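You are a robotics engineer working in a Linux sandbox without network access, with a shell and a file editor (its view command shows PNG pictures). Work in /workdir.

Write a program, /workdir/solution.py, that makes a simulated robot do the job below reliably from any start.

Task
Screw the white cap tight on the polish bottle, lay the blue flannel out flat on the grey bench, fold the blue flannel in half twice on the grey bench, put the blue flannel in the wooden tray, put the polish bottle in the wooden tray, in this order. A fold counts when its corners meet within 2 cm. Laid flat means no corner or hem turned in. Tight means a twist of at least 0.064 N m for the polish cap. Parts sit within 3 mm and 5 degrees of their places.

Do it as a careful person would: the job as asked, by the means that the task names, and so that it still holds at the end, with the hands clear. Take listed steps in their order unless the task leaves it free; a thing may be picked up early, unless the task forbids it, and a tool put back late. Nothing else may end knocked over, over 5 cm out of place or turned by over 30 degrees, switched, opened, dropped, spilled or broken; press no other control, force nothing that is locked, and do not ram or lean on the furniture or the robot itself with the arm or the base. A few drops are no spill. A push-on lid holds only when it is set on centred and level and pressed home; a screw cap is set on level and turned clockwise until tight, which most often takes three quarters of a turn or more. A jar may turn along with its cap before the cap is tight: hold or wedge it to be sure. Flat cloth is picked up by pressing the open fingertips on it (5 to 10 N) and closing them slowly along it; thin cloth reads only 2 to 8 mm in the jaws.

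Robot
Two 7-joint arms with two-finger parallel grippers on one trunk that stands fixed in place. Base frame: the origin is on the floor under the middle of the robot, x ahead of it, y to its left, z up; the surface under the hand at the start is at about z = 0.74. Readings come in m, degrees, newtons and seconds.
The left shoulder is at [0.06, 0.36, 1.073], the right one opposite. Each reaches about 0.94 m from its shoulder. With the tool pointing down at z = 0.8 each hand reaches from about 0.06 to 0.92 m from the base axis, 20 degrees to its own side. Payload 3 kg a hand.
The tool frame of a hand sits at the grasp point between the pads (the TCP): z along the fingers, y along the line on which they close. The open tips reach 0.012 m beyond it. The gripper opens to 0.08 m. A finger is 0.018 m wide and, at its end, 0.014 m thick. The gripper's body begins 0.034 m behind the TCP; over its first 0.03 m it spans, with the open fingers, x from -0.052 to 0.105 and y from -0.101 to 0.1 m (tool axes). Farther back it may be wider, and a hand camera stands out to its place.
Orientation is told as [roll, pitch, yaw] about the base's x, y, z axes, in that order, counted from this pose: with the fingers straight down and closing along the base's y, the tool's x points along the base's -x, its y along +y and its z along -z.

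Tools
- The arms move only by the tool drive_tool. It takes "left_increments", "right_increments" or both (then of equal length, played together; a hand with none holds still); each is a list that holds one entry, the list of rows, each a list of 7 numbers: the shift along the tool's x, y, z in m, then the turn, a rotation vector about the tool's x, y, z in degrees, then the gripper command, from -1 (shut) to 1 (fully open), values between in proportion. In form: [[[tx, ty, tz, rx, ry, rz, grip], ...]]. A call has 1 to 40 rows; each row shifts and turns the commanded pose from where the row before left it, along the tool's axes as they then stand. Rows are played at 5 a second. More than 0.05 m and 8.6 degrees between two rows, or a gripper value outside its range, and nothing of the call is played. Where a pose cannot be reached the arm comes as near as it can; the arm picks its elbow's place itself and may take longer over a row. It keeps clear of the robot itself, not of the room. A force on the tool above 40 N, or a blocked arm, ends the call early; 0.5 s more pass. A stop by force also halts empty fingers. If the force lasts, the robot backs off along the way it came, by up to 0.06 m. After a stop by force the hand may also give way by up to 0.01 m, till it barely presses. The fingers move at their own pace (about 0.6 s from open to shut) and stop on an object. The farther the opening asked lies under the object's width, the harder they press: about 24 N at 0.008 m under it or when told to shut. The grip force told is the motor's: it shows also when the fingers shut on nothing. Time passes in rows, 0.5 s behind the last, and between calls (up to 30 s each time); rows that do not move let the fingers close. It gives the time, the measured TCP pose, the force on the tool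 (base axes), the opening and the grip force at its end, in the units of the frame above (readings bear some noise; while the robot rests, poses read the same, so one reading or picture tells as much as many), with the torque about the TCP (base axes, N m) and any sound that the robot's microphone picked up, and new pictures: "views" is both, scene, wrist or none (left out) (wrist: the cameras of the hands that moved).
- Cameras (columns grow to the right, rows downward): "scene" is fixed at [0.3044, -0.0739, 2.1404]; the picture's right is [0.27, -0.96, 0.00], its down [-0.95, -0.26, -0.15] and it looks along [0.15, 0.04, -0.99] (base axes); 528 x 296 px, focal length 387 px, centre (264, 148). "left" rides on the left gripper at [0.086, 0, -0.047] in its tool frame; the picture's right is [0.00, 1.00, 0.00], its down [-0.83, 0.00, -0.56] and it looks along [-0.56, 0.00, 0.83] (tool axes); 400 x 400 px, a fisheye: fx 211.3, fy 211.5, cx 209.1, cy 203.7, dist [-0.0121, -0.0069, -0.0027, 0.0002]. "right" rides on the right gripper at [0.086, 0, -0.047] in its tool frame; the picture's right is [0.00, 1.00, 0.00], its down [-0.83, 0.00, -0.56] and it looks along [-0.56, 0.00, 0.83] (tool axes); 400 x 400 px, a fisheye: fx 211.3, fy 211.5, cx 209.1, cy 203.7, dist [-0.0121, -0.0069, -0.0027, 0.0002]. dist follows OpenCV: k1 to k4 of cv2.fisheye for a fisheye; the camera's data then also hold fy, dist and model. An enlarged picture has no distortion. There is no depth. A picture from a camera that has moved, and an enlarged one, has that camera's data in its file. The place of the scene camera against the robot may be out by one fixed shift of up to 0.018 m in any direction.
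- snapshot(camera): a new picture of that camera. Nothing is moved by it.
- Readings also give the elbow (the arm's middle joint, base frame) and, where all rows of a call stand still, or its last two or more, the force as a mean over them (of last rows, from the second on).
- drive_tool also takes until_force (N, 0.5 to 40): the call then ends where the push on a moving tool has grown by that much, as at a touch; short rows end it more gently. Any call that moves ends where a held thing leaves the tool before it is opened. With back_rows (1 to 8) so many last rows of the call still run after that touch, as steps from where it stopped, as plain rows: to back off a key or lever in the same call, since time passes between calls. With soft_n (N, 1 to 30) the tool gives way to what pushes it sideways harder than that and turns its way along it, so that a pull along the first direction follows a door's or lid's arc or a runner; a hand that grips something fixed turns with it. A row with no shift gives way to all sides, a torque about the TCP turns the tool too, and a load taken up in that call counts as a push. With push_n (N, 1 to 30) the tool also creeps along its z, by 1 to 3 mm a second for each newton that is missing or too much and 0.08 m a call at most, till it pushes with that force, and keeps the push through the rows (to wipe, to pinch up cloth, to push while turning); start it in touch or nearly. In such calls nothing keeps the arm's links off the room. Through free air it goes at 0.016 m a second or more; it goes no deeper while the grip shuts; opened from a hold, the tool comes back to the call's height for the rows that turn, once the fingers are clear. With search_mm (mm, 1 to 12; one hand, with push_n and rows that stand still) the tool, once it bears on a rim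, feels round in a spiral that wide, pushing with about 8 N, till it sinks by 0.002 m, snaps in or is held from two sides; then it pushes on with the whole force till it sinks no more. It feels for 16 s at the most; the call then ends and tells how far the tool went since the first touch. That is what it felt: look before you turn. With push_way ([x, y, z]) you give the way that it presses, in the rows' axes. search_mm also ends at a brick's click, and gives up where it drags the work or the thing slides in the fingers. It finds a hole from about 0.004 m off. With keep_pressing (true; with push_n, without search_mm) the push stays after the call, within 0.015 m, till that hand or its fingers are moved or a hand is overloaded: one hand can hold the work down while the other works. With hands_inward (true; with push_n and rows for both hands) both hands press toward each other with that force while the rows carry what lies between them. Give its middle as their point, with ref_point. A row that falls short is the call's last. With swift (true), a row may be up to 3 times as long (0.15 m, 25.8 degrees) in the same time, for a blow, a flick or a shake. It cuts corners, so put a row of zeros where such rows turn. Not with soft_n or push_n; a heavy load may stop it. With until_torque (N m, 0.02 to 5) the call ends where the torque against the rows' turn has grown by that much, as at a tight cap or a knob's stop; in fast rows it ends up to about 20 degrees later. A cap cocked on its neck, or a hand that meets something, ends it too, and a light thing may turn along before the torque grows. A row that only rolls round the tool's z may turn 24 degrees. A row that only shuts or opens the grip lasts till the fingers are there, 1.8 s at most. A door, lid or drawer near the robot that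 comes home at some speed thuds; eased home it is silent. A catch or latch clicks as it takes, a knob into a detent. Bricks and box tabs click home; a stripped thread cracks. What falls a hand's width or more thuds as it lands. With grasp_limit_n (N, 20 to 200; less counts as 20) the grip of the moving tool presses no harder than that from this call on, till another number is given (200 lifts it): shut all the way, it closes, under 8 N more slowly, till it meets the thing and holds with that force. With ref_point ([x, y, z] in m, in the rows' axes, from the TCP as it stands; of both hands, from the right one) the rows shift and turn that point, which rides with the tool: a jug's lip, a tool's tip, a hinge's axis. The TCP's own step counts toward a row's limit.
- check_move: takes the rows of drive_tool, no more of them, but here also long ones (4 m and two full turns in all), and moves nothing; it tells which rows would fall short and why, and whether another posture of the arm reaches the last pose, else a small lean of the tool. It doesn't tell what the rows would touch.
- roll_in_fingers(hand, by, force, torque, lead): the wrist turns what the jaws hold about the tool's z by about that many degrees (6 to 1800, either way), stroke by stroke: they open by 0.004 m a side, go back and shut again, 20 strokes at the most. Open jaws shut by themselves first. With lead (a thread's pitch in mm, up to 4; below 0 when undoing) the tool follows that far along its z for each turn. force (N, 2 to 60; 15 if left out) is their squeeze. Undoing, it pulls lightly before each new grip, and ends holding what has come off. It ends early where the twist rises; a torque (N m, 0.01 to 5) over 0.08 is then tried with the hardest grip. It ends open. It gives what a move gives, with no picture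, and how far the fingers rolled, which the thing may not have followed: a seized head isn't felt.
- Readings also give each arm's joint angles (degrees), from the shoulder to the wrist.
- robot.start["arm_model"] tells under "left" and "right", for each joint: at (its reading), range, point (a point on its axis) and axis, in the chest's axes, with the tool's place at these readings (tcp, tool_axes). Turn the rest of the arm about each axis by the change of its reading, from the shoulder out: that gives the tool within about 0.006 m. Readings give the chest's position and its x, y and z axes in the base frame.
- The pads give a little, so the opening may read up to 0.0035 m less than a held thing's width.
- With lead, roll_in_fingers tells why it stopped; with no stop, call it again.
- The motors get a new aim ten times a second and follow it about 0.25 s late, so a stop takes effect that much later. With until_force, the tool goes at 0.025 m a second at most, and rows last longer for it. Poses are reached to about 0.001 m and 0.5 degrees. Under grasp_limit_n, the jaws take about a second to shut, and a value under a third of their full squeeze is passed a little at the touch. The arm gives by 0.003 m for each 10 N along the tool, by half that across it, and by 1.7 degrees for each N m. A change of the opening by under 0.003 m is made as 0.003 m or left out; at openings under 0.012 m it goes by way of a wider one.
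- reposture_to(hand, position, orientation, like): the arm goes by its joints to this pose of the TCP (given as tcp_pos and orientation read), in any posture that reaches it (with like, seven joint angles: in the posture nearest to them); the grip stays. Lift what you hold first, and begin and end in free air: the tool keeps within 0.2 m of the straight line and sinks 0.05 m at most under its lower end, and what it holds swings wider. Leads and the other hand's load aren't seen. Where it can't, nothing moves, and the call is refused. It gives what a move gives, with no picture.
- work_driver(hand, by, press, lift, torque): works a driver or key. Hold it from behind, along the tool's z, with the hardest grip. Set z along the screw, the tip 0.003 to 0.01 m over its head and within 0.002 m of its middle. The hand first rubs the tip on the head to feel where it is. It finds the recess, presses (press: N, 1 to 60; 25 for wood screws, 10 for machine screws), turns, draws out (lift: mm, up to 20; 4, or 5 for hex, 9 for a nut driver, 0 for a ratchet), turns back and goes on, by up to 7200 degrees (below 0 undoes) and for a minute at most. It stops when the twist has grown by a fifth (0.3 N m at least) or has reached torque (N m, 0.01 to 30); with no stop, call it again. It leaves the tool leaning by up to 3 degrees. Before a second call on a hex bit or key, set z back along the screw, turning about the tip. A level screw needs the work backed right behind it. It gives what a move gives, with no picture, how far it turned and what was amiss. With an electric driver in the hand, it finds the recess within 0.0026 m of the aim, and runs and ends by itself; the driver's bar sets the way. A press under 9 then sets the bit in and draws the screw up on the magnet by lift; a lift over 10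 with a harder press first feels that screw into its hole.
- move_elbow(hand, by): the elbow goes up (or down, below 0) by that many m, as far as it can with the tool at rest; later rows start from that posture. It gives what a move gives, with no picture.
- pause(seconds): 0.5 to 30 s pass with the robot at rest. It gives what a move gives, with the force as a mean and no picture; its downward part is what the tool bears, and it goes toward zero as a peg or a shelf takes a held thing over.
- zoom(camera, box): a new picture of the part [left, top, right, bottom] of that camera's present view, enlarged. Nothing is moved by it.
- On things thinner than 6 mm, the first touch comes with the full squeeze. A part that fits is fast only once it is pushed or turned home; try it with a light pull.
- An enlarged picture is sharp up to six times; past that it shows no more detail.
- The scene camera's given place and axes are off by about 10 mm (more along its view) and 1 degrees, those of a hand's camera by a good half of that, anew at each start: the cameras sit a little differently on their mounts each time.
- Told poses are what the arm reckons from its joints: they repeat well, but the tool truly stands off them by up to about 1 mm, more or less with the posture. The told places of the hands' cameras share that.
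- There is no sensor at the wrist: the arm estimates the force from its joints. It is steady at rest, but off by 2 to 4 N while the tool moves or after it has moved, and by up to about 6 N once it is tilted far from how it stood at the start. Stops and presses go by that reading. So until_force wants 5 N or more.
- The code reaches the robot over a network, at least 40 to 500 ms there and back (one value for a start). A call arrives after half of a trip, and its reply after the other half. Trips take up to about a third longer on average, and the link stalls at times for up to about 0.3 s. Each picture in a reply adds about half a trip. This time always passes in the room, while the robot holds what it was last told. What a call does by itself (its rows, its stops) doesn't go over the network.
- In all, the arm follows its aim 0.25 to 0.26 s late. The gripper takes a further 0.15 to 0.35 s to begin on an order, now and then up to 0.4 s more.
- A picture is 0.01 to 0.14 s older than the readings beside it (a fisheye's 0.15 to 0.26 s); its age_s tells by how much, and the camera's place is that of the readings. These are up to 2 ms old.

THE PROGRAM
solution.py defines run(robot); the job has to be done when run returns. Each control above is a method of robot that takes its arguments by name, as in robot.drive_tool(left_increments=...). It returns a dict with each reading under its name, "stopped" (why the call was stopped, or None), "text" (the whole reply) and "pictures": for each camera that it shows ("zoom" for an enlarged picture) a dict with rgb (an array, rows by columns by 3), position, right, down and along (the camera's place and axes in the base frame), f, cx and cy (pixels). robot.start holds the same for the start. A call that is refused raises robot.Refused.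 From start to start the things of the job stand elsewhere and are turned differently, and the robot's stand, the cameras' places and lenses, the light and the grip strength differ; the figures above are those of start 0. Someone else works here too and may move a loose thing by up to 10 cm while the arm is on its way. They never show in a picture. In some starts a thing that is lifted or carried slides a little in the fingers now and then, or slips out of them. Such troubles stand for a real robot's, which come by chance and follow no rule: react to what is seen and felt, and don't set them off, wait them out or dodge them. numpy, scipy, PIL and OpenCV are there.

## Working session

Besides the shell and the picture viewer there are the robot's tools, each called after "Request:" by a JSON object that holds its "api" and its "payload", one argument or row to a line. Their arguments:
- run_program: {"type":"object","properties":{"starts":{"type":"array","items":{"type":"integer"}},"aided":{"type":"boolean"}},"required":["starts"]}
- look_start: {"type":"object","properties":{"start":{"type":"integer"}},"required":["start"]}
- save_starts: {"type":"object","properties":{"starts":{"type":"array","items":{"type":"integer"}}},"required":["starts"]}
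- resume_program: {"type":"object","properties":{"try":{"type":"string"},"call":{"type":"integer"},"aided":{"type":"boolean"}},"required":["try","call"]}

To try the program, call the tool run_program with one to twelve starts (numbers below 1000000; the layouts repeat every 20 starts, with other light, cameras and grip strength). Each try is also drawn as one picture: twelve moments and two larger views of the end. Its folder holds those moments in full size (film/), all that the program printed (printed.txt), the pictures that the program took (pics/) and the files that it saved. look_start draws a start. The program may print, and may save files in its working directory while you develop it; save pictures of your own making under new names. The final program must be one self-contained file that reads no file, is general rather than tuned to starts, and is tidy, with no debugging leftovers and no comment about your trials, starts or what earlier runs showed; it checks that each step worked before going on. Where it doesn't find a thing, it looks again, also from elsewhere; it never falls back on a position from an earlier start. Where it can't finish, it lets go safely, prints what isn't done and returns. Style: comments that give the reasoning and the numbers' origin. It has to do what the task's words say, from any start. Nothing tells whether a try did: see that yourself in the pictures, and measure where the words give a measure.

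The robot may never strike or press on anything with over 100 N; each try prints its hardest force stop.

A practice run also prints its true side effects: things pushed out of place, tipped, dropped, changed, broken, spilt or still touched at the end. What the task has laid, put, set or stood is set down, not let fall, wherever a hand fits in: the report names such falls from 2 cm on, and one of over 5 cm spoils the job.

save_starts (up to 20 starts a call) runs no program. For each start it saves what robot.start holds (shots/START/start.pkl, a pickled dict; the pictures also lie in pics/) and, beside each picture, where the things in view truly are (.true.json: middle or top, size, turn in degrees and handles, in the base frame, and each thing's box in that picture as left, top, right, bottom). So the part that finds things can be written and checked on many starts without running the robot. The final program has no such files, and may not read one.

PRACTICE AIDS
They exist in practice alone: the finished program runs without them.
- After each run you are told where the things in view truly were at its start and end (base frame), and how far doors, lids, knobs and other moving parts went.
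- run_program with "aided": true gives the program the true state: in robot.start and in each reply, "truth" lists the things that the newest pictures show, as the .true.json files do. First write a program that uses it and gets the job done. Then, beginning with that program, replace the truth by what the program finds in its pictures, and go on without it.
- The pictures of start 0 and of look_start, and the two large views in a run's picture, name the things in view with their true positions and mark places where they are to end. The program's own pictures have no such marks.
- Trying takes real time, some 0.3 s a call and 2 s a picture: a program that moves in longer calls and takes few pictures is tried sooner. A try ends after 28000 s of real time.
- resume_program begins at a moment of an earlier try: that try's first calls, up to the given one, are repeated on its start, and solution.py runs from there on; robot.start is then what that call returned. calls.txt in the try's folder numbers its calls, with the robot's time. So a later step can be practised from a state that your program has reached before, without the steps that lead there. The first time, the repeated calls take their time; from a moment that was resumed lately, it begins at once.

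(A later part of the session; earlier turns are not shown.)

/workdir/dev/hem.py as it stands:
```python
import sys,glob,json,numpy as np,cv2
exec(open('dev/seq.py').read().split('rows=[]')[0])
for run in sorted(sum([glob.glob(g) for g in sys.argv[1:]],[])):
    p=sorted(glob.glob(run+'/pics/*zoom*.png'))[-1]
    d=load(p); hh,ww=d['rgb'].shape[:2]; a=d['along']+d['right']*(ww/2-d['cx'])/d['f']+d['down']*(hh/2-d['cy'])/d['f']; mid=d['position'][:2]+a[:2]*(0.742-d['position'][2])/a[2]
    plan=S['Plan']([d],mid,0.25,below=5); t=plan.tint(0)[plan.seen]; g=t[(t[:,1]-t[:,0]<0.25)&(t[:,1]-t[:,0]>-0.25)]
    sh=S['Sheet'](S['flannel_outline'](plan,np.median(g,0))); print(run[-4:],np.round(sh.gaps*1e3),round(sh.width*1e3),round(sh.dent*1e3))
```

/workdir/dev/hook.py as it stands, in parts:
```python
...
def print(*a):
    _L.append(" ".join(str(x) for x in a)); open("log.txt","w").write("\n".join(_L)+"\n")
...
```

Request:
{"api": "run_program", "payload": {
  "starts": [2024,2025,2026,2027,2028,2029,2030,2031,2032,2033,2034,2035]
}}

```text
start 2024: the program ran to its end; ended at 423 s after 173 calls; force stops 0; side effects: none; picture: runs/105_start2024/film.png
truly, at the start (base frame, m): polish bottle middle [0.369, -0.093, 0.792], turned 57.0 degrees; polish cap middle [0.367, -0.018, 0.748], turned -88.0 degrees; blue flannel middle [0.528, -0.339, 0.76], its own corners [[0.443, -0.304, 0.741], [0.52, -0.339, 0.741], [0.641, -0.416, 0.741], [0.529, -0.196, 0.742]], 27% lying open; grey bench top [0.745, 0.118, 0.74], turned -90.0 degrees; care tray top [0.617, -0.018, 0.745], turned -87.0 degrees; black power plug middle [0.513, 0.188, 0.745], turned -170.0 degrees; white power plug middle [0.463, 0.181, 0.745], turned -168.0 degrees; white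 power lead middle [0.463, 0.29, 0.742]; orange patch plug middle [0.413, 0.222, 0.746], turned -160.0 degrees; wooden tray middle [0.617, -0.018, 0.752], turned -87.0 degrees; black power lead middle [0.513, 0.34, 0.742]; orange patch lead middle [0.413, 0.325, 0.743]; blue patch plug middle [0.363, 0.305, 0.746], turned -162.0 degrees; white power plug middle [0.463, 0.399, 0.745], turned -167.0 degrees; orange patch plug middle [0.413, 0.428, 0.746], turned -160.0 degrees; pedalboard middle [0.656, 0.485, 0.78], turned -90.0 degrees
truly, at the end (base frame, m): polish bottle middle [0.684, 0.039, 0.797], turned 97.0 degrees; polish cap middle [0.684, 0.039, 0.845], turned 139.0 degrees; blue flannel middle [0.56, -0.021, 0.75], its own corners [[0.486, -0.117, 0.748], [0.487, -0.118, 0.749], [0.491, -0.116, 0.756], [0.49, -0.115, 0.746]], 25% lying open; grey bench top [0.745, 0.118, 0.74], turned -90.0 degrees; care tray top [0.617, -0.018, 0.745], turned -87.0 degrees; wooden tray middle [0.617, -0.018, 0.752], turned -87.0 degrees; red wire reel middle [1.065, -0.015, 0.765], turned -90.0 degrees; yellow wire reel middle [1.095, -0.115, 0.765], turned -90.0 degrees; tailpiece middle [0.675, -0.765, 0.747], turned -94.0 degrees; saddle bridge middle [0.675, -0.83, 0.746], turned -85.0 degrees
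Done.

start 2025: the program ran to its end; ended at 418 s after 170 calls; force stops 0; side effects: none; picture: runs/105_start2025/film.png
truly, at the start (base frame, m): polish bottle middle [0.4, 0.237, 0.792], turned 36.0 degrees; polish cap middle [0.41, 0.012, 0.748], turned 6.0 degrees; blue flannel middle [0.505, -0.22, 0.761], its own corners [[0.414, -0.229, 0.741], [0.495, -0.261, 0.741], [0.653, -0.214, 0.742], [0.443, -0.087, 0.741]], 26% lying open; grey bench top [0.695, 0.268, 0.74], turned -90.0 degrees; care tray top [0.633, 0.153, 0.745], turned -90.0 degrees; black power plug middle [0.463, 0.338, 0.745], turned -170.0 degrees; white power plug middle [0.413, 0.331, 0.745], turned -168.0 degrees; orange patch plug middle [0.363, 0.372, 0.746], turned -160.0 degrees; white power lead middle [0.413, 0.44, 0.742]; black power lead middle [0.463, 0.49, 0.742]; wooden tray middle [0.633, 0.153, 0.752], turned -90.0 degrees; orange patch lead middle [0.363, 0.475, 0.743]; blue patch plug middle [0.313, 0.455, 0.746], turned -162.0 degrees; white power plug middle [0.413, 0.549, 0.745], turned -167.0 degrees; orange patch plug middle [0.363, 0.578, 0.746], turned -160.0 degrees
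truly, at the end (base frame, m): polish bottle middle [0.707, 0.203, 0.797], turned 91.0 degrees; polish cap middle [0.707, 0.203, 0.845], turned -106.0 degrees; blue flannel middle [0.577, 0.151, 0.75], its own corners [[0.497, 0.059, 0.75], [0.502, 0.061, 0.759], [0.506, 0.059, 0.759], [0.505, 0.06, 0.746]], 26% lying open; grey bench top [0.695, 0.268, 0.74], turned -90.0 degrees; care tray top [0.633, 0.154, 0.745], turned -90.0 degrees; wooden tray middle [0.633, 0.154, 0.752], turned -90.0 degrees; red wire reel middle [1.015, 0.135, 0.765], turned -90.0 degrees; yellow wire reel middle [1.045, 0.035, 0.765], turned -90.0 degrees; saddle bridge middle [0.625, -0.68, 0.746], turned -85.0 degrees; tailpiece middle [0.625, -0.615, 0.747], turned -94.0 degrees; pickup ring middle [0.745, -0.678, 0.744], turned -92.0 degrees
Done.

start 2026: the program ran to its end; ended at 1103 s after 549 calls; force stops 2, the hardest at 40 N; side effects: none; picture: runs/105_start2026/film.png
truly, at the start (base frame, m): polish bottle middle [0.388, -0.249, 0.792], turned -69.0 degrees; polish cap middle [0.295, 0.136, 0.748], turned -64.0 degrees; blue flannel middle [0.446, -0.411, 0.761], its own corners [[0.353, -0.383, 0.741], [0.434, -0.452, 0.741], [0.58, -0.476, 0.741], [0.445, -0.323, 0.742]], 27% lying open; grey bench top [0.695, 0.068, 0.74], turned -90.0 degrees; care tray top [0.506, -0.062, 0.745], turned -84.0 degrees; wooden tray middle [0.506, -0.062, 0.752], turned -84.0 degrees; black power plug middle [0.463, 0.138, 0.745], turned -170.0 degrees; white power plug middle [0.413, 0.131, 0.745], turned -168.0 degrees; orange patch plug middle [0.363, 0.172, 0.746], turned -160.0 degrees; white power lead middle [0.413, 0.24, 0.742]; black power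 lead middle [0.463, 0.29, 0.742]; orange patch lead middle [0.363, 0.275, 0.743]
truly, at the end (base frame, m): polish bottle middle [0.299, 0.008, 0.792], turned -14.0 degrees; polish cap middle [0.299, 0.008, 0.84], turned 124.0 degrees; blue flannel middle [0.456, -0.417, 0.742], its own corners [[0.584, -0.631, 0.741], [0.297, -0.571, 0.758], [0.323, -0.205, 0.741], [0.621, -0.248, 0.742]], 97% lying open; grey bench top [0.695, 0.068, 0.74], turned -90.0 degrees; care tray top [0.506, -0.062, 0.745], turned -84.0 degrees; wooden tray middle [0.506, -0.062, 0.752], turned -84.0 degrees; tailpiece middle [0.625, -0.815, 0.747], turned -94.0 degrees; pickup ring middle [0.745, -0.798, 0.744], turned -87.0 degrees; saddle bridge middle [0.625, -0.88, 0.746], turned -85.0 degrees; pickup ring middle [0.745, -0.878, 0.744], turned -92.0 degrees; silver pickup middle [0.86, -0.8, 0.752], turned -93.0 degrees; black power plug middle [0.463, 0.138, 0.745], turned -170.0 degrees; black pickup middle [0.86, -0.875, 0.752], turned -86.0 degrees; white power plug middle [0.413, 0.131, 0.745], turned -168.0 degrees
Setback: stopped in row 5 (left hand): the held thing left the tool; the commanded pose is now the measured one
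Setback: the flannel has slipped from a hand
Setback: the flannel has slipped from a hand
Setback: the flannel has slipped from a hand
Setback: a corner of the flannel cannot be pinched
Setback: stopped in row 17 (left hand): the held thing left the tool; the commanded pose is now the measured one
Stopped: the flannel is not laid flat
Not done: lay the flannel flat; fold the flannel twice; put the flannel in the tray; put the bottle in the tray

start 2027: the program ran to its end; ended at 515 s after 206 calls; force stops 0; side effects: none; picture: runs/105_start2027/film.png
truly, at the start (base frame, m): polish bottle middle [0.481, -0.01, 0.792], turned -101.0 degrees; polish cap middle [0.36, 0.113, 0.748], turned 0.0 degrees; blue flannel middle [0.601, -0.403, 0.761], its own corners [[0.482, -0.393, 0.741], [0.585, -0.45, 0.741], [0.736, -0.438, 0.741], [0.574, -0.265, 0.741]], 28% lying open; grey bench top [0.745, 0.118, 0.74], turned -90.0 degrees; care tray top [0.717, 0.012, 0.745], turned -79.0 degrees; black power plug middle [0.513, 0.188, 0.745], turned -170.0 degrees; white power plug middle [0.463, 0.181, 0.745], turned -168.0 degrees; white power lead middle [0.463, 0.29, 0.742]; black power lead middle [0.513, 0.34, 0.742]; orange patch plug middle [0.413, 0.222, 0.746], turned -160.0 degrees; orange patch lead middle [0.413, 0.325, 0.743]; wooden tray middle [0.717, 0.012, 0.752], turned -79.0 degrees; white power plug middle [0.463, 0.399, 0.745], turned -167.0 degrees
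truly, at the end (base frame, m): polish bottle middle [0.762, 0.073, 0.797], turned -55.0 degrees; polish cap middle [0.762, 0.073, 0.845], turned -152.0 degrees; blue flannel middle [0.646, 0.006, 0.749], its own corners [[0.581, -0.094, 0.75], [0.583, -0.091, 0.756], [0.587, -0.093, 0.757], [0.587, -0.098, 0.746]], 25% lying open; grey bench top [0.745, 0.118, 0.74], turned -90.0 degrees; care tray top [0.717, 0.012, 0.745], turned -79.0 degrees; wooden tray middle [0.717, 0.012, 0.752], turned -79.0 degrees; red wire reel middle [1.065, -0.015, 0.765], turned -90.0 degrees; yellow wire reel middle [1.095, -0.115, 0.765], turned -90.0 degrees; tailpiece middle [0.675, -0.765, 0.747], turned -94.0 degrees; white power plug middle [0.463, 0.181, 0.745], turned -168.0 degrees; saddle bridge middle [0.675, -0.83, 0.746], turned -85.0 degrees; wiring chart middle [0.884, 0.485, 0.948], turned -90.0 degrees
Setback: stopped in row 5 (left hand): the held thing left the tool; the commanded pose is now the measured one
Done.

start 2028: the program ran to its end; ended at 636 s after 217 calls; force stops 1, the hardest at 40 N; side effects: none; picture: runs/105_start2028/film.png
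truly, at the start (base frame, m): polish bottle middle [0.403, 0.234, 0.792], turned 45.0 degrees; polish cap middle [0.438, 0.05, 0.748], turned -119.0 degrees; blue flannel middle [0.472, -0.076, 0.764], its own corners [[0.365, -0.058, 0.741], [0.463, -0.117, 0.745], [0.582, -0.109, 0.741], [0.419, 0.05, 0.759]], 26% lying open; grey bench top [0.695, 0.368, 0.74], turned -90.0 degrees; care tray top [0.619, 0.265, 0.745], turned -88.0 degrees; black power plug middle [0.463, 0.438, 0.745], turned -170.0 degrees; white power plug middle [0.413, 0.431, 0.745], turned -168.0 degrees; wooden tray middle [0.619, 0.265, 0.752], turned -88.0 degrees; orange patch plug middle [0.363, 0.472, 0.746], turned -160.0 degrees; white power lead middle [0.413, 0.54, 0.742]; black power lead middle [0.463, 0.59, 0.742]; orange patch lead middle [0.363, 0.575, 0.743]
truly, at the end (base frame, m): polish bottle middle [0.693, 0.319, 0.797], turned 106.0 degrees; polish cap middle [0.693, 0.319, 0.845], turned 136.0 degrees; blue flannel middle [0.558, 0.265, 0.749], its own corners [[0.482, 0.17, 0.747], [0.482, 0.17, 0.751], [0.489, 0.169, 0.752], [0.486, 0.171, 0.746]], 26% lying open; grey bench top [0.695, 0.368, 0.74], turned -90.0 degrees; care tray top [0.619, 0.265, 0.745], turned -88.0 degrees; wooden tray middle [0.619, 0.265, 0.752], turned -88.0 degrees; red wire reel middle [1.015, 0.235, 0.765], turned -90.0 degrees; saddle bridge middle [0.625, -0.58, 0.746], turned -85.0 degrees; yellow wire reel middle [1.045, 0.135, 0.765], turned -90.0 degrees; tailpiece middle [0.625, -0.515, 0.747], turned -94.0 degrees; black power plug middle [0.463, 0.438, 0.745], turned -170.0 degrees; white power plug middle [0.413, 0.431, 0.745], turned -168.0 degrees; wiring chart middle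 [0.834, 0.735, 0.948], turned -90.0 degrees
Setback: the cap is not where it was
Done.

start 2029: the program ran to its end; ended at 460 s after 200 calls; force stops 1, the hardest at 40 N; side effects: none; picture: runs/105_start2029/film.png
truly, at the start (base frame, m): polish bottle middle [0.487, 0.132, 0.792], turned -23.0 degrees; polish cap middle [0.476, 0.044, 0.748], turned -137.0 degrees; blue flannel middle [0.569, -0.316, 0.759], its own corners [[0.478, -0.305, 0.741], [0.571, -0.332, 0.741], [0.723, -0.343, 0.741], [0.52, -0.197, 0.744]], 30% lying open; grey bench top [0.795, 0.168, 0.74], turned -90.0 degrees; care tray top [0.721, 0.029, 0.745], turned -92.0 degrees; white power plug middle [0.513, 0.231, 0.745], turned -168.0 degrees; black power plug middle [0.563, 0.238, 0.745], turned -170.0 degrees; orange patch plug middle [0.463, 0.272, 0.746], turned -160.0 degrees; white power lead middle [0.513, 0.34, 0.742]; blue patch plug middle [0.413, 0.355, 0.746], turned -162.0 degrees; orange patch lead middle [0.463, 0.375, 0.743]; black power lead middle [0.563, 0.39, 0.742]; wooden tray middle [0.721, 0.029, 0.752], turned -92.0 degrees; white power plug middle [0.513, 0.449, 0.745], turned -167.0 degrees; orange patch plug middle [0.463, 0.478, 0.746], turned -160.0 degrees
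truly, at the end (base frame, m): polish bottle middle [0.79, 0.077, 0.797], turned 12.0 degrees; polish cap middle [0.79, 0.077, 0.845], turned 87.0 degrees; blue flannel middle [0.659, 0.033, 0.749], its own corners [[0.576, -0.056, 0.747], [0.579, -0.057, 0.749], [0.584, -0.058, 0.751], [0.585, -0.058, 0.746]], 26% lying open; grey bench top [0.795, 0.168, 0.74], turned -90.0 degrees; care tray top [0.721, 0.029, 0.745], turned -92.0 degrees; wooden tray middle [0.721, 0.029, 0.752], turned -92.0 degrees; red wire reel middle [1.115, 0.035, 0.765], turned -90.0 degrees; yellow wire reel middle [1.145, -0.065, 0.765], turned -90.0 degrees; tailpiece middle [0.725, -0.715, 0.747], turned -94.0 degrees; white power lead middle [0.513, 0.34, 0.742]; orange patch plug middle [0.463, 0.272, 0.746], turned -160.0 degrees; black power lead middle [0.563, 0.39, 0.742]; saddle bridge middle [0.725, -0.78, 0.746], turned -85.0 degrees
Setback: stopped in row 4 (left hand): the force on the tool passed its limit at 40 N (the readings are from after the stop); the commanded pose is now the measured one
Done.

start 2030: the program ran to its end; ended at 408 s after 169 calls; force stops 0; side effects: none; picture: runs/105_start2030/film.png
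truly, at the start (base frame, m): polish bottle middle [0.317, 0.033, 0.792], turned -2.0 degrees; polish cap middle [0.322, -0.068, 0.748], turned -65.0 degrees; blue flannel middle [0.526, -0.468, 0.763], its own corners [[0.434, -0.427, 0.75], [0.52, -0.464, 0.741], [0.678, -0.508, 0.741], [0.494, -0.341, 0.741]], 29% lying open; grey bench top [0.695, 0.068, 0.74], turned -90.0 degrees; care tray top [0.544, -0.04, 0.745], turned -93.0 degrees; black power plug middle [0.463, 0.138, 0.745], turned -170.0 degrees; black power lead middle [0.463, 0.29, 0.742]; white power plug middle [0.413, 0.131, 0.745], turned -168.0 degrees; wooden tray middle [0.544, -0.04, 0.752], turned -93.0 degrees; white power lead middle [0.413, 0.24, 0.742]; wiring chart middle [0.834, 0.435, 0.948], turned -90.0 degrees; pedalboard middle [0.606, 0.435, 0.78], turned -90.0 degrees; orange patch plug middle [0.363, 0.172, 0.746], turned -160.0 degrees; white power plug middle [0.413, 0.349, 0.745], turned -167.0 degrees; orange patch lead middle [0.363, 0.275, 0.743]; blue patch plug middle [0.313, 0.255, 0.746], turned -162.0 degrees
truly, at the end (base frame, m): polish bottle middle [0.62, 0.006, 0.797], turned 140.0 degrees; polish cap middle [0.62, 0.006, 0.845], turned -96.0 degrees; blue flannel middle [0.486, -0.038, 0.749], its own corners [[0.405, -0.128, 0.749], [0.406, -0.129, 0.75], [0.409, -0.13, 0.756], [0.412, -0.127, 0.746]], 26% lying open; grey bench top [0.695, 0.068, 0.74], turned -90.0 degrees; care tray top [0.544, -0.04, 0.745], turned -93.0 degrees; wooden tray middle [0.544, -0.04, 0.752], turned -93.0 degrees; black power plug middle [0.463, 0.138, 0.745], turned -170.0 degrees; red wire reel middle [1.015, -0.065, 0.765], turned -90.0 degrees; tailpiece middle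 [0.625, -0.815, 0.747], turned -94.0 degrees; white power plug middle [0.413, 0.131, 0.745], turned -168.0 degrees; saddle bridge middle [0.625, -0.88, 0.746], turned -85.0 degrees; yellow wire reel middle [1.045, -0.165, 0.765], turned -90.0 degrees; orange patch plug middle [0.363, 0.172, 0.746], turned -160.0 degrees
Done.

start 2031: the program ran to its end; ended at 799 s after 351 calls; force stops 0; side effects: none; picture: runs/105_start2031/film.png
truly, at the start (base frame, m): polish bottle middle [0.545, -0.062, 0.792], turned 104.0 degrees; polish cap middle [0.501, 0.181, 0.748], turned 133.0 degrees; blue flannel middle [0.634, -0.283, 0.763], its own corners [[0.533, -0.323, 0.741], [0.627, -0.351, 0.742], [0.698, -0.315, 0.786], [0.608, -0.183, 0.741]], 24% lying open; grey bench top [0.845, 0.218, 0.74], turned -90.0 degrees; care tray top [0.766, 0.106, 0.745], turned -79.0 degrees; white power plug middle [0.563, 0.281, 0.745], turned -168.0 degrees; black power plug middle [0.613, 0.288, 0.745], turned -170.0 degrees; orange patch plug middle [0.513, 0.322, 0.746], turned -160.0 degrees; white power lead middle [0.563, 0.39, 0.742]; wooden tray middle [0.766, 0.106, 0.752], turned -79.0 degrees; orange patch lead middle [0.513, 0.425, 0.743]; blue patch plug middle [0.463, 0.405, 0.746], turned -162.0 degrees; black power lead middle [0.613, 0.44, 0.742]; white power plug middle [0.563, 0.499, 0.745], turned -167.0 degrees; orange patch plug middle [0.513, 0.528, 0.746], turned -160.0 degrees
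truly, at the end (base frame, m): polish bottle middle [0.833, 0.171, 0.797], turned 143.0 degrees; polish cap middle [0.833, 0.171, 0.845], turned -27.0 degrees; blue flannel middle [0.714, 0.092, 0.75], its own corners [[0.658, -0.013, 0.75], [0.657, -0.012, 0.751], [0.663, -0.012, 0.763], [0.661, -0.012, 0.746]], 26% lying open; grey bench top [0.845, 0.218, 0.74], turned -90.0 degrees; care tray top [0.766, 0.106, 0.745], turned -79.0 degrees; wooden tray middle [0.766, 0.106, 0.752], turned -79.0 degrees; black power plug middle [0.613, 0.288, 0.745], turned -170.0 degrees; white power plug middle [0.563, 0.281, 0.745], turned -168.0 degrees; red wire reel middle [1.165, 0.085, 0.765], turned -90.0 degrees; white power lead middle [0.563, 0.39, 0.742]; black power lead middle [0.613, 0.44, 0.742]; orange patch plug middle [0.513, 0.322, 0.746], turned -160.0 degrees; wiring chart middle [0.983, 0.585, 0.948], turned -90.0 degrees
Done.

start 2032: the program ran to its end; ended at 914 s after 414 calls; force stops 1, the hardest at 40 N; side effects: none; picture: runs/105_start2032/film.png
truly, at the start (base frame, m): polish bottle middle [0.501, 0.049, 0.792], turned -123.0 degrees; polish cap middle [0.529, -0.102, 0.748], turned -112.0 degrees; blue flannel middle [0.675, -0.376, 0.76], its own corners [[0.578, -0.386, 0.741], [0.659, -0.435, 0.752], [0.844, -0.367, 0.741], [0.605, -0.249, 0.741]], 31% lying open; grey bench top [0.845, 0.118, 0.74], turned -90.0 degrees; care tray top [0.751, 0.012, 0.745], turned -85.0 degrees; white power plug middle [0.563, 0.181, 0.745], turned -168.0 degrees; orange patch plug middle [0.513, 0.222, 0.746], turned -160.0 degrees; black power plug middle [0.613, 0.188, 0.745], turned -170.0 degrees; white power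 lead middle [0.563, 0.29, 0.742]; blue patch plug middle [0.463, 0.305, 0.746], turned -162.0 degrees; orange patch lead middle [0.513, 0.325, 0.743]; black power lead middle [0.613, 0.34, 0.742]; wooden tray middle [0.751, 0.012, 0.752], turned -85.0 degrees; white power plug middle [0.563, 0.399, 0.745], turned -167.0 degrees; orange patch plug middle [0.513, 0.428, 0.746], turned -160.0 degrees
truly, at the end (base frame, m): polish bottle middle [0.815, 0.072, 0.797], turned -70.0 degrees; polish cap middle [0.815, 0.072, 0.845], turned 136.0 degrees; blue flannel middle [0.693, 0.01, 0.749], its own corners [[0.768, -0.077, 0.758], [0.774, -0.079, 0.746], [0.779, -0.075, 0.75], [0.774, -0.076, 0.757]], 26% lying open; grey bench top [0.845, 0.118, 0.74], turned -90.0 degrees; care tray top [0.752, 0.012, 0.745], turned -85.0 degrees; wooden tray middle [0.752, 0.012, 0.752], turned -85.0 degrees; black power plug middle [0.613, 0.188, 0.745], turned -170.0 degrees; white power plug middle [0.563, 0.181, 0.745], turned -168.0 degrees; white power lead middle [0.563, 0.29, 0.742]; black power lead middle [0.613, 0.34, 0.742]; orange patch plug middle [0.513, 0.222, 0.746], turned -160.0 degrees; red wire reel middle [1.165, -0.015, 0.765], turned -90.0 degrees; orange patch lead middle [0.513, 0.325, 0.743]; wiring chart middle [0.984, 0.485, 0.948], turned -90.0 degrees; pedalboard middle [0.756, 0.485, 0.78], turned -90.0 degrees
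Setback: stopped in row 21 (left hand): the held thing left the tool; the commanded pose is now the measured one
Done.

start 2033: the program ran to its end; ended at 461 s after 208 calls; force stops 0; side effects: none; picture: runs/105_start2033/film.png
truly, at the start (base frame, m): polish bottle middle [0.458, 0.246, 0.792], turned 60.0 degrees; polish cap middle [0.438, -0.029, 0.748], turned 97.0 degrees; blue flannel middle [0.611, -0.255, 0.762], its own corners [[0.509, -0.25, 0.741], [0.598, -0.299, 0.741], [0.744, -0.275, 0.742], [0.568, -0.139, 0.742]], 26% lying open; grey bench top [0.845, 0.218, 0.74], turned -90.0 degrees; care tray top [0.723, 0.083, 0.745], turned -85.0 degrees; white power plug middle [0.563, 0.281, 0.745], turned -168.0 degrees; orange patch plug middle [0.513, 0.322, 0.746], turned -160.0 degrees; black power plug middle [0.613, 0.288, 0.745], turned -170.0 degrees; blue patch plug middle [0.463, 0.405, 0.746], turned -162.0 degrees; white power lead middle [0.563, 0.39, 0.742]; orange patch lead middle [0.513, 0.425, 0.743]; wooden tray middle [0.723, 0.083, 0.752], turned -85.0 degrees; black power lead middle [0.613, 0.44, 0.742]
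truly, at the end (base frame, m): polish bottle middle [0.794, 0.14, 0.797], turned 85.0 degrees; polish cap middle [0.794, 0.14, 0.845], turned -29.0 degrees; blue flannel middle [0.666, 0.076, 0.749], its own corners [[0.594, -0.022, 0.747], [0.599, -0.023, 0.753], [0.602, -0.023, 0.757], [0.605, -0.023, 0.746]], 26% lying open; grey bench top [0.845, 0.218, 0.74], turned -90.0 degrees; care tray top [0.723, 0.083, 0.745], turned -85.0 degrees; wooden tray middle [0.723, 0.083, 0.752], turned -85.0 degrees; black power plug middle [0.613, 0.288, 0.745], turned -170.0 degrees; red wire reel middle [1.165, 0.085, 0.765], turned -90.0 degrees; orange patch plug middle [0.513, 0.322, 0.746], turned -160.0 degrees; white power lead middle [0.563, 0.39, 0.742]; black power lead middle [0.613, 0.44, 0.742]; yellow wire reel middle [1.195, -0.015, 0.765], turned -90.0 degrees
Done.

start 2034: the program ran to its end; ended at 461 s after 176 calls; force stops 0; side effects: none; picture: runs/105_start2034/film.png
truly, at the start (base frame, m): polish bottle middle [0.339, -0.012, 0.792], turned -171.0 degrees; polish cap middle [0.35, 0.171, 0.748], turned 135.0 degrees; blue flannel middle [0.538, -0.293, 0.763], its own corners [[0.432, -0.298, 0.742], [0.521, -0.297, 0.741], [0.703, -0.276, 0.741], [0.468, -0.177, 0.741]], 30% lying open; grey bench top [0.695, 0.168, 0.74], turned -90.0 degrees; care tray top [0.559, 0.051, 0.745], turned -82.0 degrees; black power plug middle [0.463, 0.238, 0.745], turned -170.0 degrees; wooden tray middle [0.559, 0.051, 0.752], turned -82.0 degrees; white power plug middle [0.413, 0.231, 0.745], turned -168.0 degrees; white power lead middle [0.413, 0.34, 0.742]; orange patch plug middle [0.363, 0.272, 0.746], turned -160.0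 degrees; black power lead middle [0.463, 0.39, 0.742]; orange patch lead middle [0.363, 0.375, 0.743]; white power plug middle [0.413, 0.449, 0.745], turned -167.0 degrees; blue patch plug middle [0.313, 0.355, 0.746], turned -162.0 degrees
truly, at the end (base frame, m): polish bottle middle [0.632, 0.108, 0.797], turned -131.0 degrees; polish cap middle [0.632, 0.108, 0.845], turned -15.0 degrees; blue flannel middle [0.503, 0.044, 0.75], its own corners [[0.445, -0.063, 0.748], [0.447, -0.062, 0.75], [0.451, -0.061, 0.757], [0.45, -0.063, 0.746]], 26% lying open; grey bench top [0.695, 0.168, 0.74], turned -90.0 degrees; care tray top [0.559, 0.051, 0.745], turned -82.0 degrees; wooden tray middle [0.559, 0.051, 0.752], turned -82.0 degrees; tailpiece middle [0.625, -0.715, 0.747], turned -94.0 degrees; red wire reel middle [1.015, 0.035, 0.765], turned -90.0 degrees; black power plug middle [0.463, 0.238, 0.745], turned -170.0 degrees; saddle bridge middle [0.625, -0.78, 0.746], turned -85.0 degrees; white power plug middle [0.413, 0.231, 0.745], turned -168.0 degrees; yellow wire reel middle [1.045, -0.065, 0.765], turned -90.0 degrees; pickup ring middle [0.745, -0.698, 0.744], turned -87.0 degrees
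Done.

start 2035: the program ran to its end; ended at 1003 s after 415 calls; force stops 5, the hardest at 40 N; side effects: none; picture: runs/105_start2035/film.png
truly, at the start (base frame, m): polish bottle middle [0.301, -0.013, 0.792], turned 111.0 degrees; polish cap middle [0.374, 0.247, 0.748], turned 87.0 degrees; blue flannel middle [0.481, -0.213, 0.761], its own corners [[0.385, -0.225, 0.741], [0.477, -0.272, 0.741], [0.612, -0.255, 0.744], [0.468, -0.115, 0.741]], 29% lying open; grey bench top [0.695, 0.268, 0.74], turned -90.0 degrees; care tray top [0.609, 0.136, 0.745], turned -97.0 degrees; black power plug middle [0.463, 0.338, 0.745], turned -170.0 degrees; white power plug middle [0.413, 0.331, 0.745], turned -168.0 degrees; orange patch plug middle [0.363, 0.372, 0.746], turned -160.0 degrees; wooden tray middle [0.609, 0.136, 0.752], turned -97.0 degrees; white power lead middle [0.413, 0.44, 0.742]; black power lead middle [0.463, 0.49, 0.742]; orange patch lead middle [0.363, 0.475, 0.743]; blue patch plug middle [0.313, 0.455, 0.746], turned -162.0 degrees; white power plug middle [0.413, 0.549, 0.745], turned -167.0 degrees
truly, at the end (base frame, m): polish bottle middle [0.687, 0.181, 0.797], turned 162.0 degrees; polish cap middle [0.687, 0.181, 0.845], turned -50.0 degrees; blue flannel middle [0.552, 0.146, 0.749], its own corners [[0.47, 0.06, 0.756], [0.471, 0.058, 0.758], [0.477, 0.058, 0.764], [0.473, 0.06, 0.753]], 26% lying open; grey bench top [0.695, 0.268, 0.74], turned -90.0 degrees; care tray top [0.609, 0.136, 0.745], turned -97.0 degrees; wooden tray middle [0.609, 0.136, 0.752], turned -97.0 degrees; red wire reel middle [1.015, 0.135, 0.765], turned -90.0 degrees; yellow wire reel middle [1.045, 0.035,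 0.765], turned -90.0 degrees; saddle bridge middle [0.625, -0.68, 0.746], turned -85.0 degrees; tailpiece middle [0.625, -0.615, 0.747], turned -94.0 degrees; pickup ring middle [0.745, -0.678, 0.744], turned -92.0 degrees
Setback: a corner of the flannel cannot be pinched
Done.
```

```bash
cd /workdir; python3 - <<'E'
import numpy as np, itertools
C={2024:[[0.486,-0.117,0.748],[0.487,-0.118,0.749],[0.491,-0.116,0.756],[0.49,-0.115,0.746]],
2025:[[0.497,0.059,0.75],[0.502,0.061,0.759],[0.506,0.059,0.759],[0.505,0.06,0.746]],
2027:[[0.581,-0.094,0.75],[0.583,-0.091,0.756],[0.587,-0.093,0.757],[0.587,-0.098,0.746]],
2028:[[0.482,0.17,0.747],[0.482,0.17,0.751],[0.489,0.169,0.752],[0.486,0.171,0.746]],
2029:[[0.576,-0.056,0.747],[0.579,-0.057,0.749],[0.584,-0.058,0.751],[0.585,-0.058,0.746]],
2030:[[0.405,-0.128,0.749],[0.406,-0.129,0.75],[0.409,-0.13,0.756],[0.412,-0.127,0.746]],
2031:[[0.658,-0.013,0.75],[0.657,-0.012,0.751],[0.663,-0.012,0.763],[0.661,-0.012,0.746]],
2032:[[0.768,-0.077,0.758],[0.774,-0.079,0.746],[0.779,-0.075,0.75],[0.774,-0.076,0.757]],
2033:[[0.594,-0.022,0.747],[0.599,-0.023,0.753],[0.602,-0.023,0.757],[0.605,-0.023,0.746]],
2034:[[0.445,-0.063,0.748],[0.447,-0.062,0.75],[0.451,-0.061,0.757],[0.45,-0.063,0.746]],
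2035:[[0.47,0.06,0.756],[0.471,0.058,0.758],[0.477,0.058,0.764],[0.473,0.06,0.753]]}
for s,c in C.items():
    c=np.array(c); print(s, round(1000*max(np.linalg.norm(a-b) for a,b in itertools.combinations(c,2)),1),'mm')
E
python3 dev/stage.py dev/m1.png 'runs/105_start202*' ; python3 dev/stage.py dev/m2.png 'runs/105_start203*'; python3 dev/hem.py 'runs/105_*'; sed -n 1,40p dev/stage.py
```

```text
2024 10.1 mm
2025 13.4 mm
2027 12.8 mm
2028 8.7 mm
2029 9.3 mm
2030 10.9 mm
2031 17.1 mm
2032 13.7 mm
2033 12.8 mm
2034 11.2 mm
2035 11.9 mm
2024 [5. 2. 4. 4.] 201 2
2025 [3. 4. 3. 4.] 197 2
2026 [47. 22. 14.  0.] 142 43
2027 [4. 7. 3. 3.] 202 1
2028 [2. 3. 2. 2.] 200 2
2029 [2. 3. 3. 1.] 201 1
2030 [2. 1. 2. 3.] 197 1
2031 [5. 6. 2. 5.] 199 3
2032 [3. 3. 3. 1.] 199 1
2033 [1. 5. 4. 3.] 200 1
2034 [4. 2. 3. 6.] 201 1
2035 [3. 3. 4. 5.] 204 2
# montage of the flat / once / twice / tray looks of final runs: python3 dev/stage.py 'runs/102_*' out.png
import sys,glob,json,numpy as np,cv2
S={}; exec(compile(open('/workdir/solution.py').read(),'solution.py','exec'),S)
def load(p):
    d=json.load(open(p[:-4]+'.json')); d={k:(np.array(v) if isinstance(v,list) and k!='dist' else v) for k,v in d.items()}
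    d['rgb']=cv2.imread(p)[...,::-1].copy(); return d
rows=[]
for run in sorted(sum([glob.glob(g) for g in sys.argv[2:]],[])):
    found=[]
    for p in sorted(glob.glob(run+'/pics/*zoom*.png')):
        d=load(p); hh,ww=d['rgb'].shape[:2]; a=d['along']+d['right']*(ww/2-d['cx'])/d['f']+d['down']*(hh/2-d['cy'])/d['f']; mid=d['position'][:2]+a[:2]*(0.742-d['position'][2])/a[2]
        plan=S['Plan']([d],mid,0.5,grain=0.002,below=5)
        t=plan.tint(0)[plan.seen]; g=t[(t[:,1]-t[:,0]<0.25)&(t[:,1]-t[:,0]>-0.25)]
        if len(g)<100: continue
        o=S['flannel_outline'](plan,np.median(g,0))
        if o is None: continue
        sh=S['Sheet'](o); found.append((p,sh,S['area'](o),d))
    def last(f):
        c=[x for x in found if f(x[1])]; return c
    flat=last(lambda s:abs(s.length-.392)<.025 and abs(s.width-.314)<.025)
    once=last(lambda s:abs(s.length-.196)<.025 and abs(s.width-.314)<.025 and s.dent<.015)
    tw=last(lambda s:abs(max(s.length,s.width)-.196)<.025 and abs(min(s.length,s.width)-.157)<.025 and s.dent<.02)
    tw=[x for x in tw if once and x[0]>once[-1][0]]
    pick=[flat[-1] if flat else None,once[-1] if once else None,tw[0] if tw else None,found[-2]]
    tiles=[]
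    for x,h in zip(pick,(.23,.2,.14,.14)):
        if x is None: tiles.append(np.zeros((300,300,3),'u1')); continue
        p,sh,_,d=x; pl=S['Plan']([d],sh.middle,h,grain=2*h/300,below=5); im=np.ascontiguousarray(pl.rgb.clip(0,255).astype('u1').transpose(1,0,2)[::-1,::-1])
        im=np.clip(im*(150/np.percentile(im,90)),0,255).astype('u1')
        cv2.putText(im,f"{run[-4:]} {p.split('/')[-1][:3]} {sh.length*1e3:.0f}x{sh.width*1e3:.0f} g{sh.gaps.max()*1e3:.0f}",(3,14),0,.45,(255,255,0),1); tiles.append(im)
    rows.append(np.vstack(tiles))
cv2.imwrite(sys.argv[1],np.hstack(rows)[...,::-1])
```

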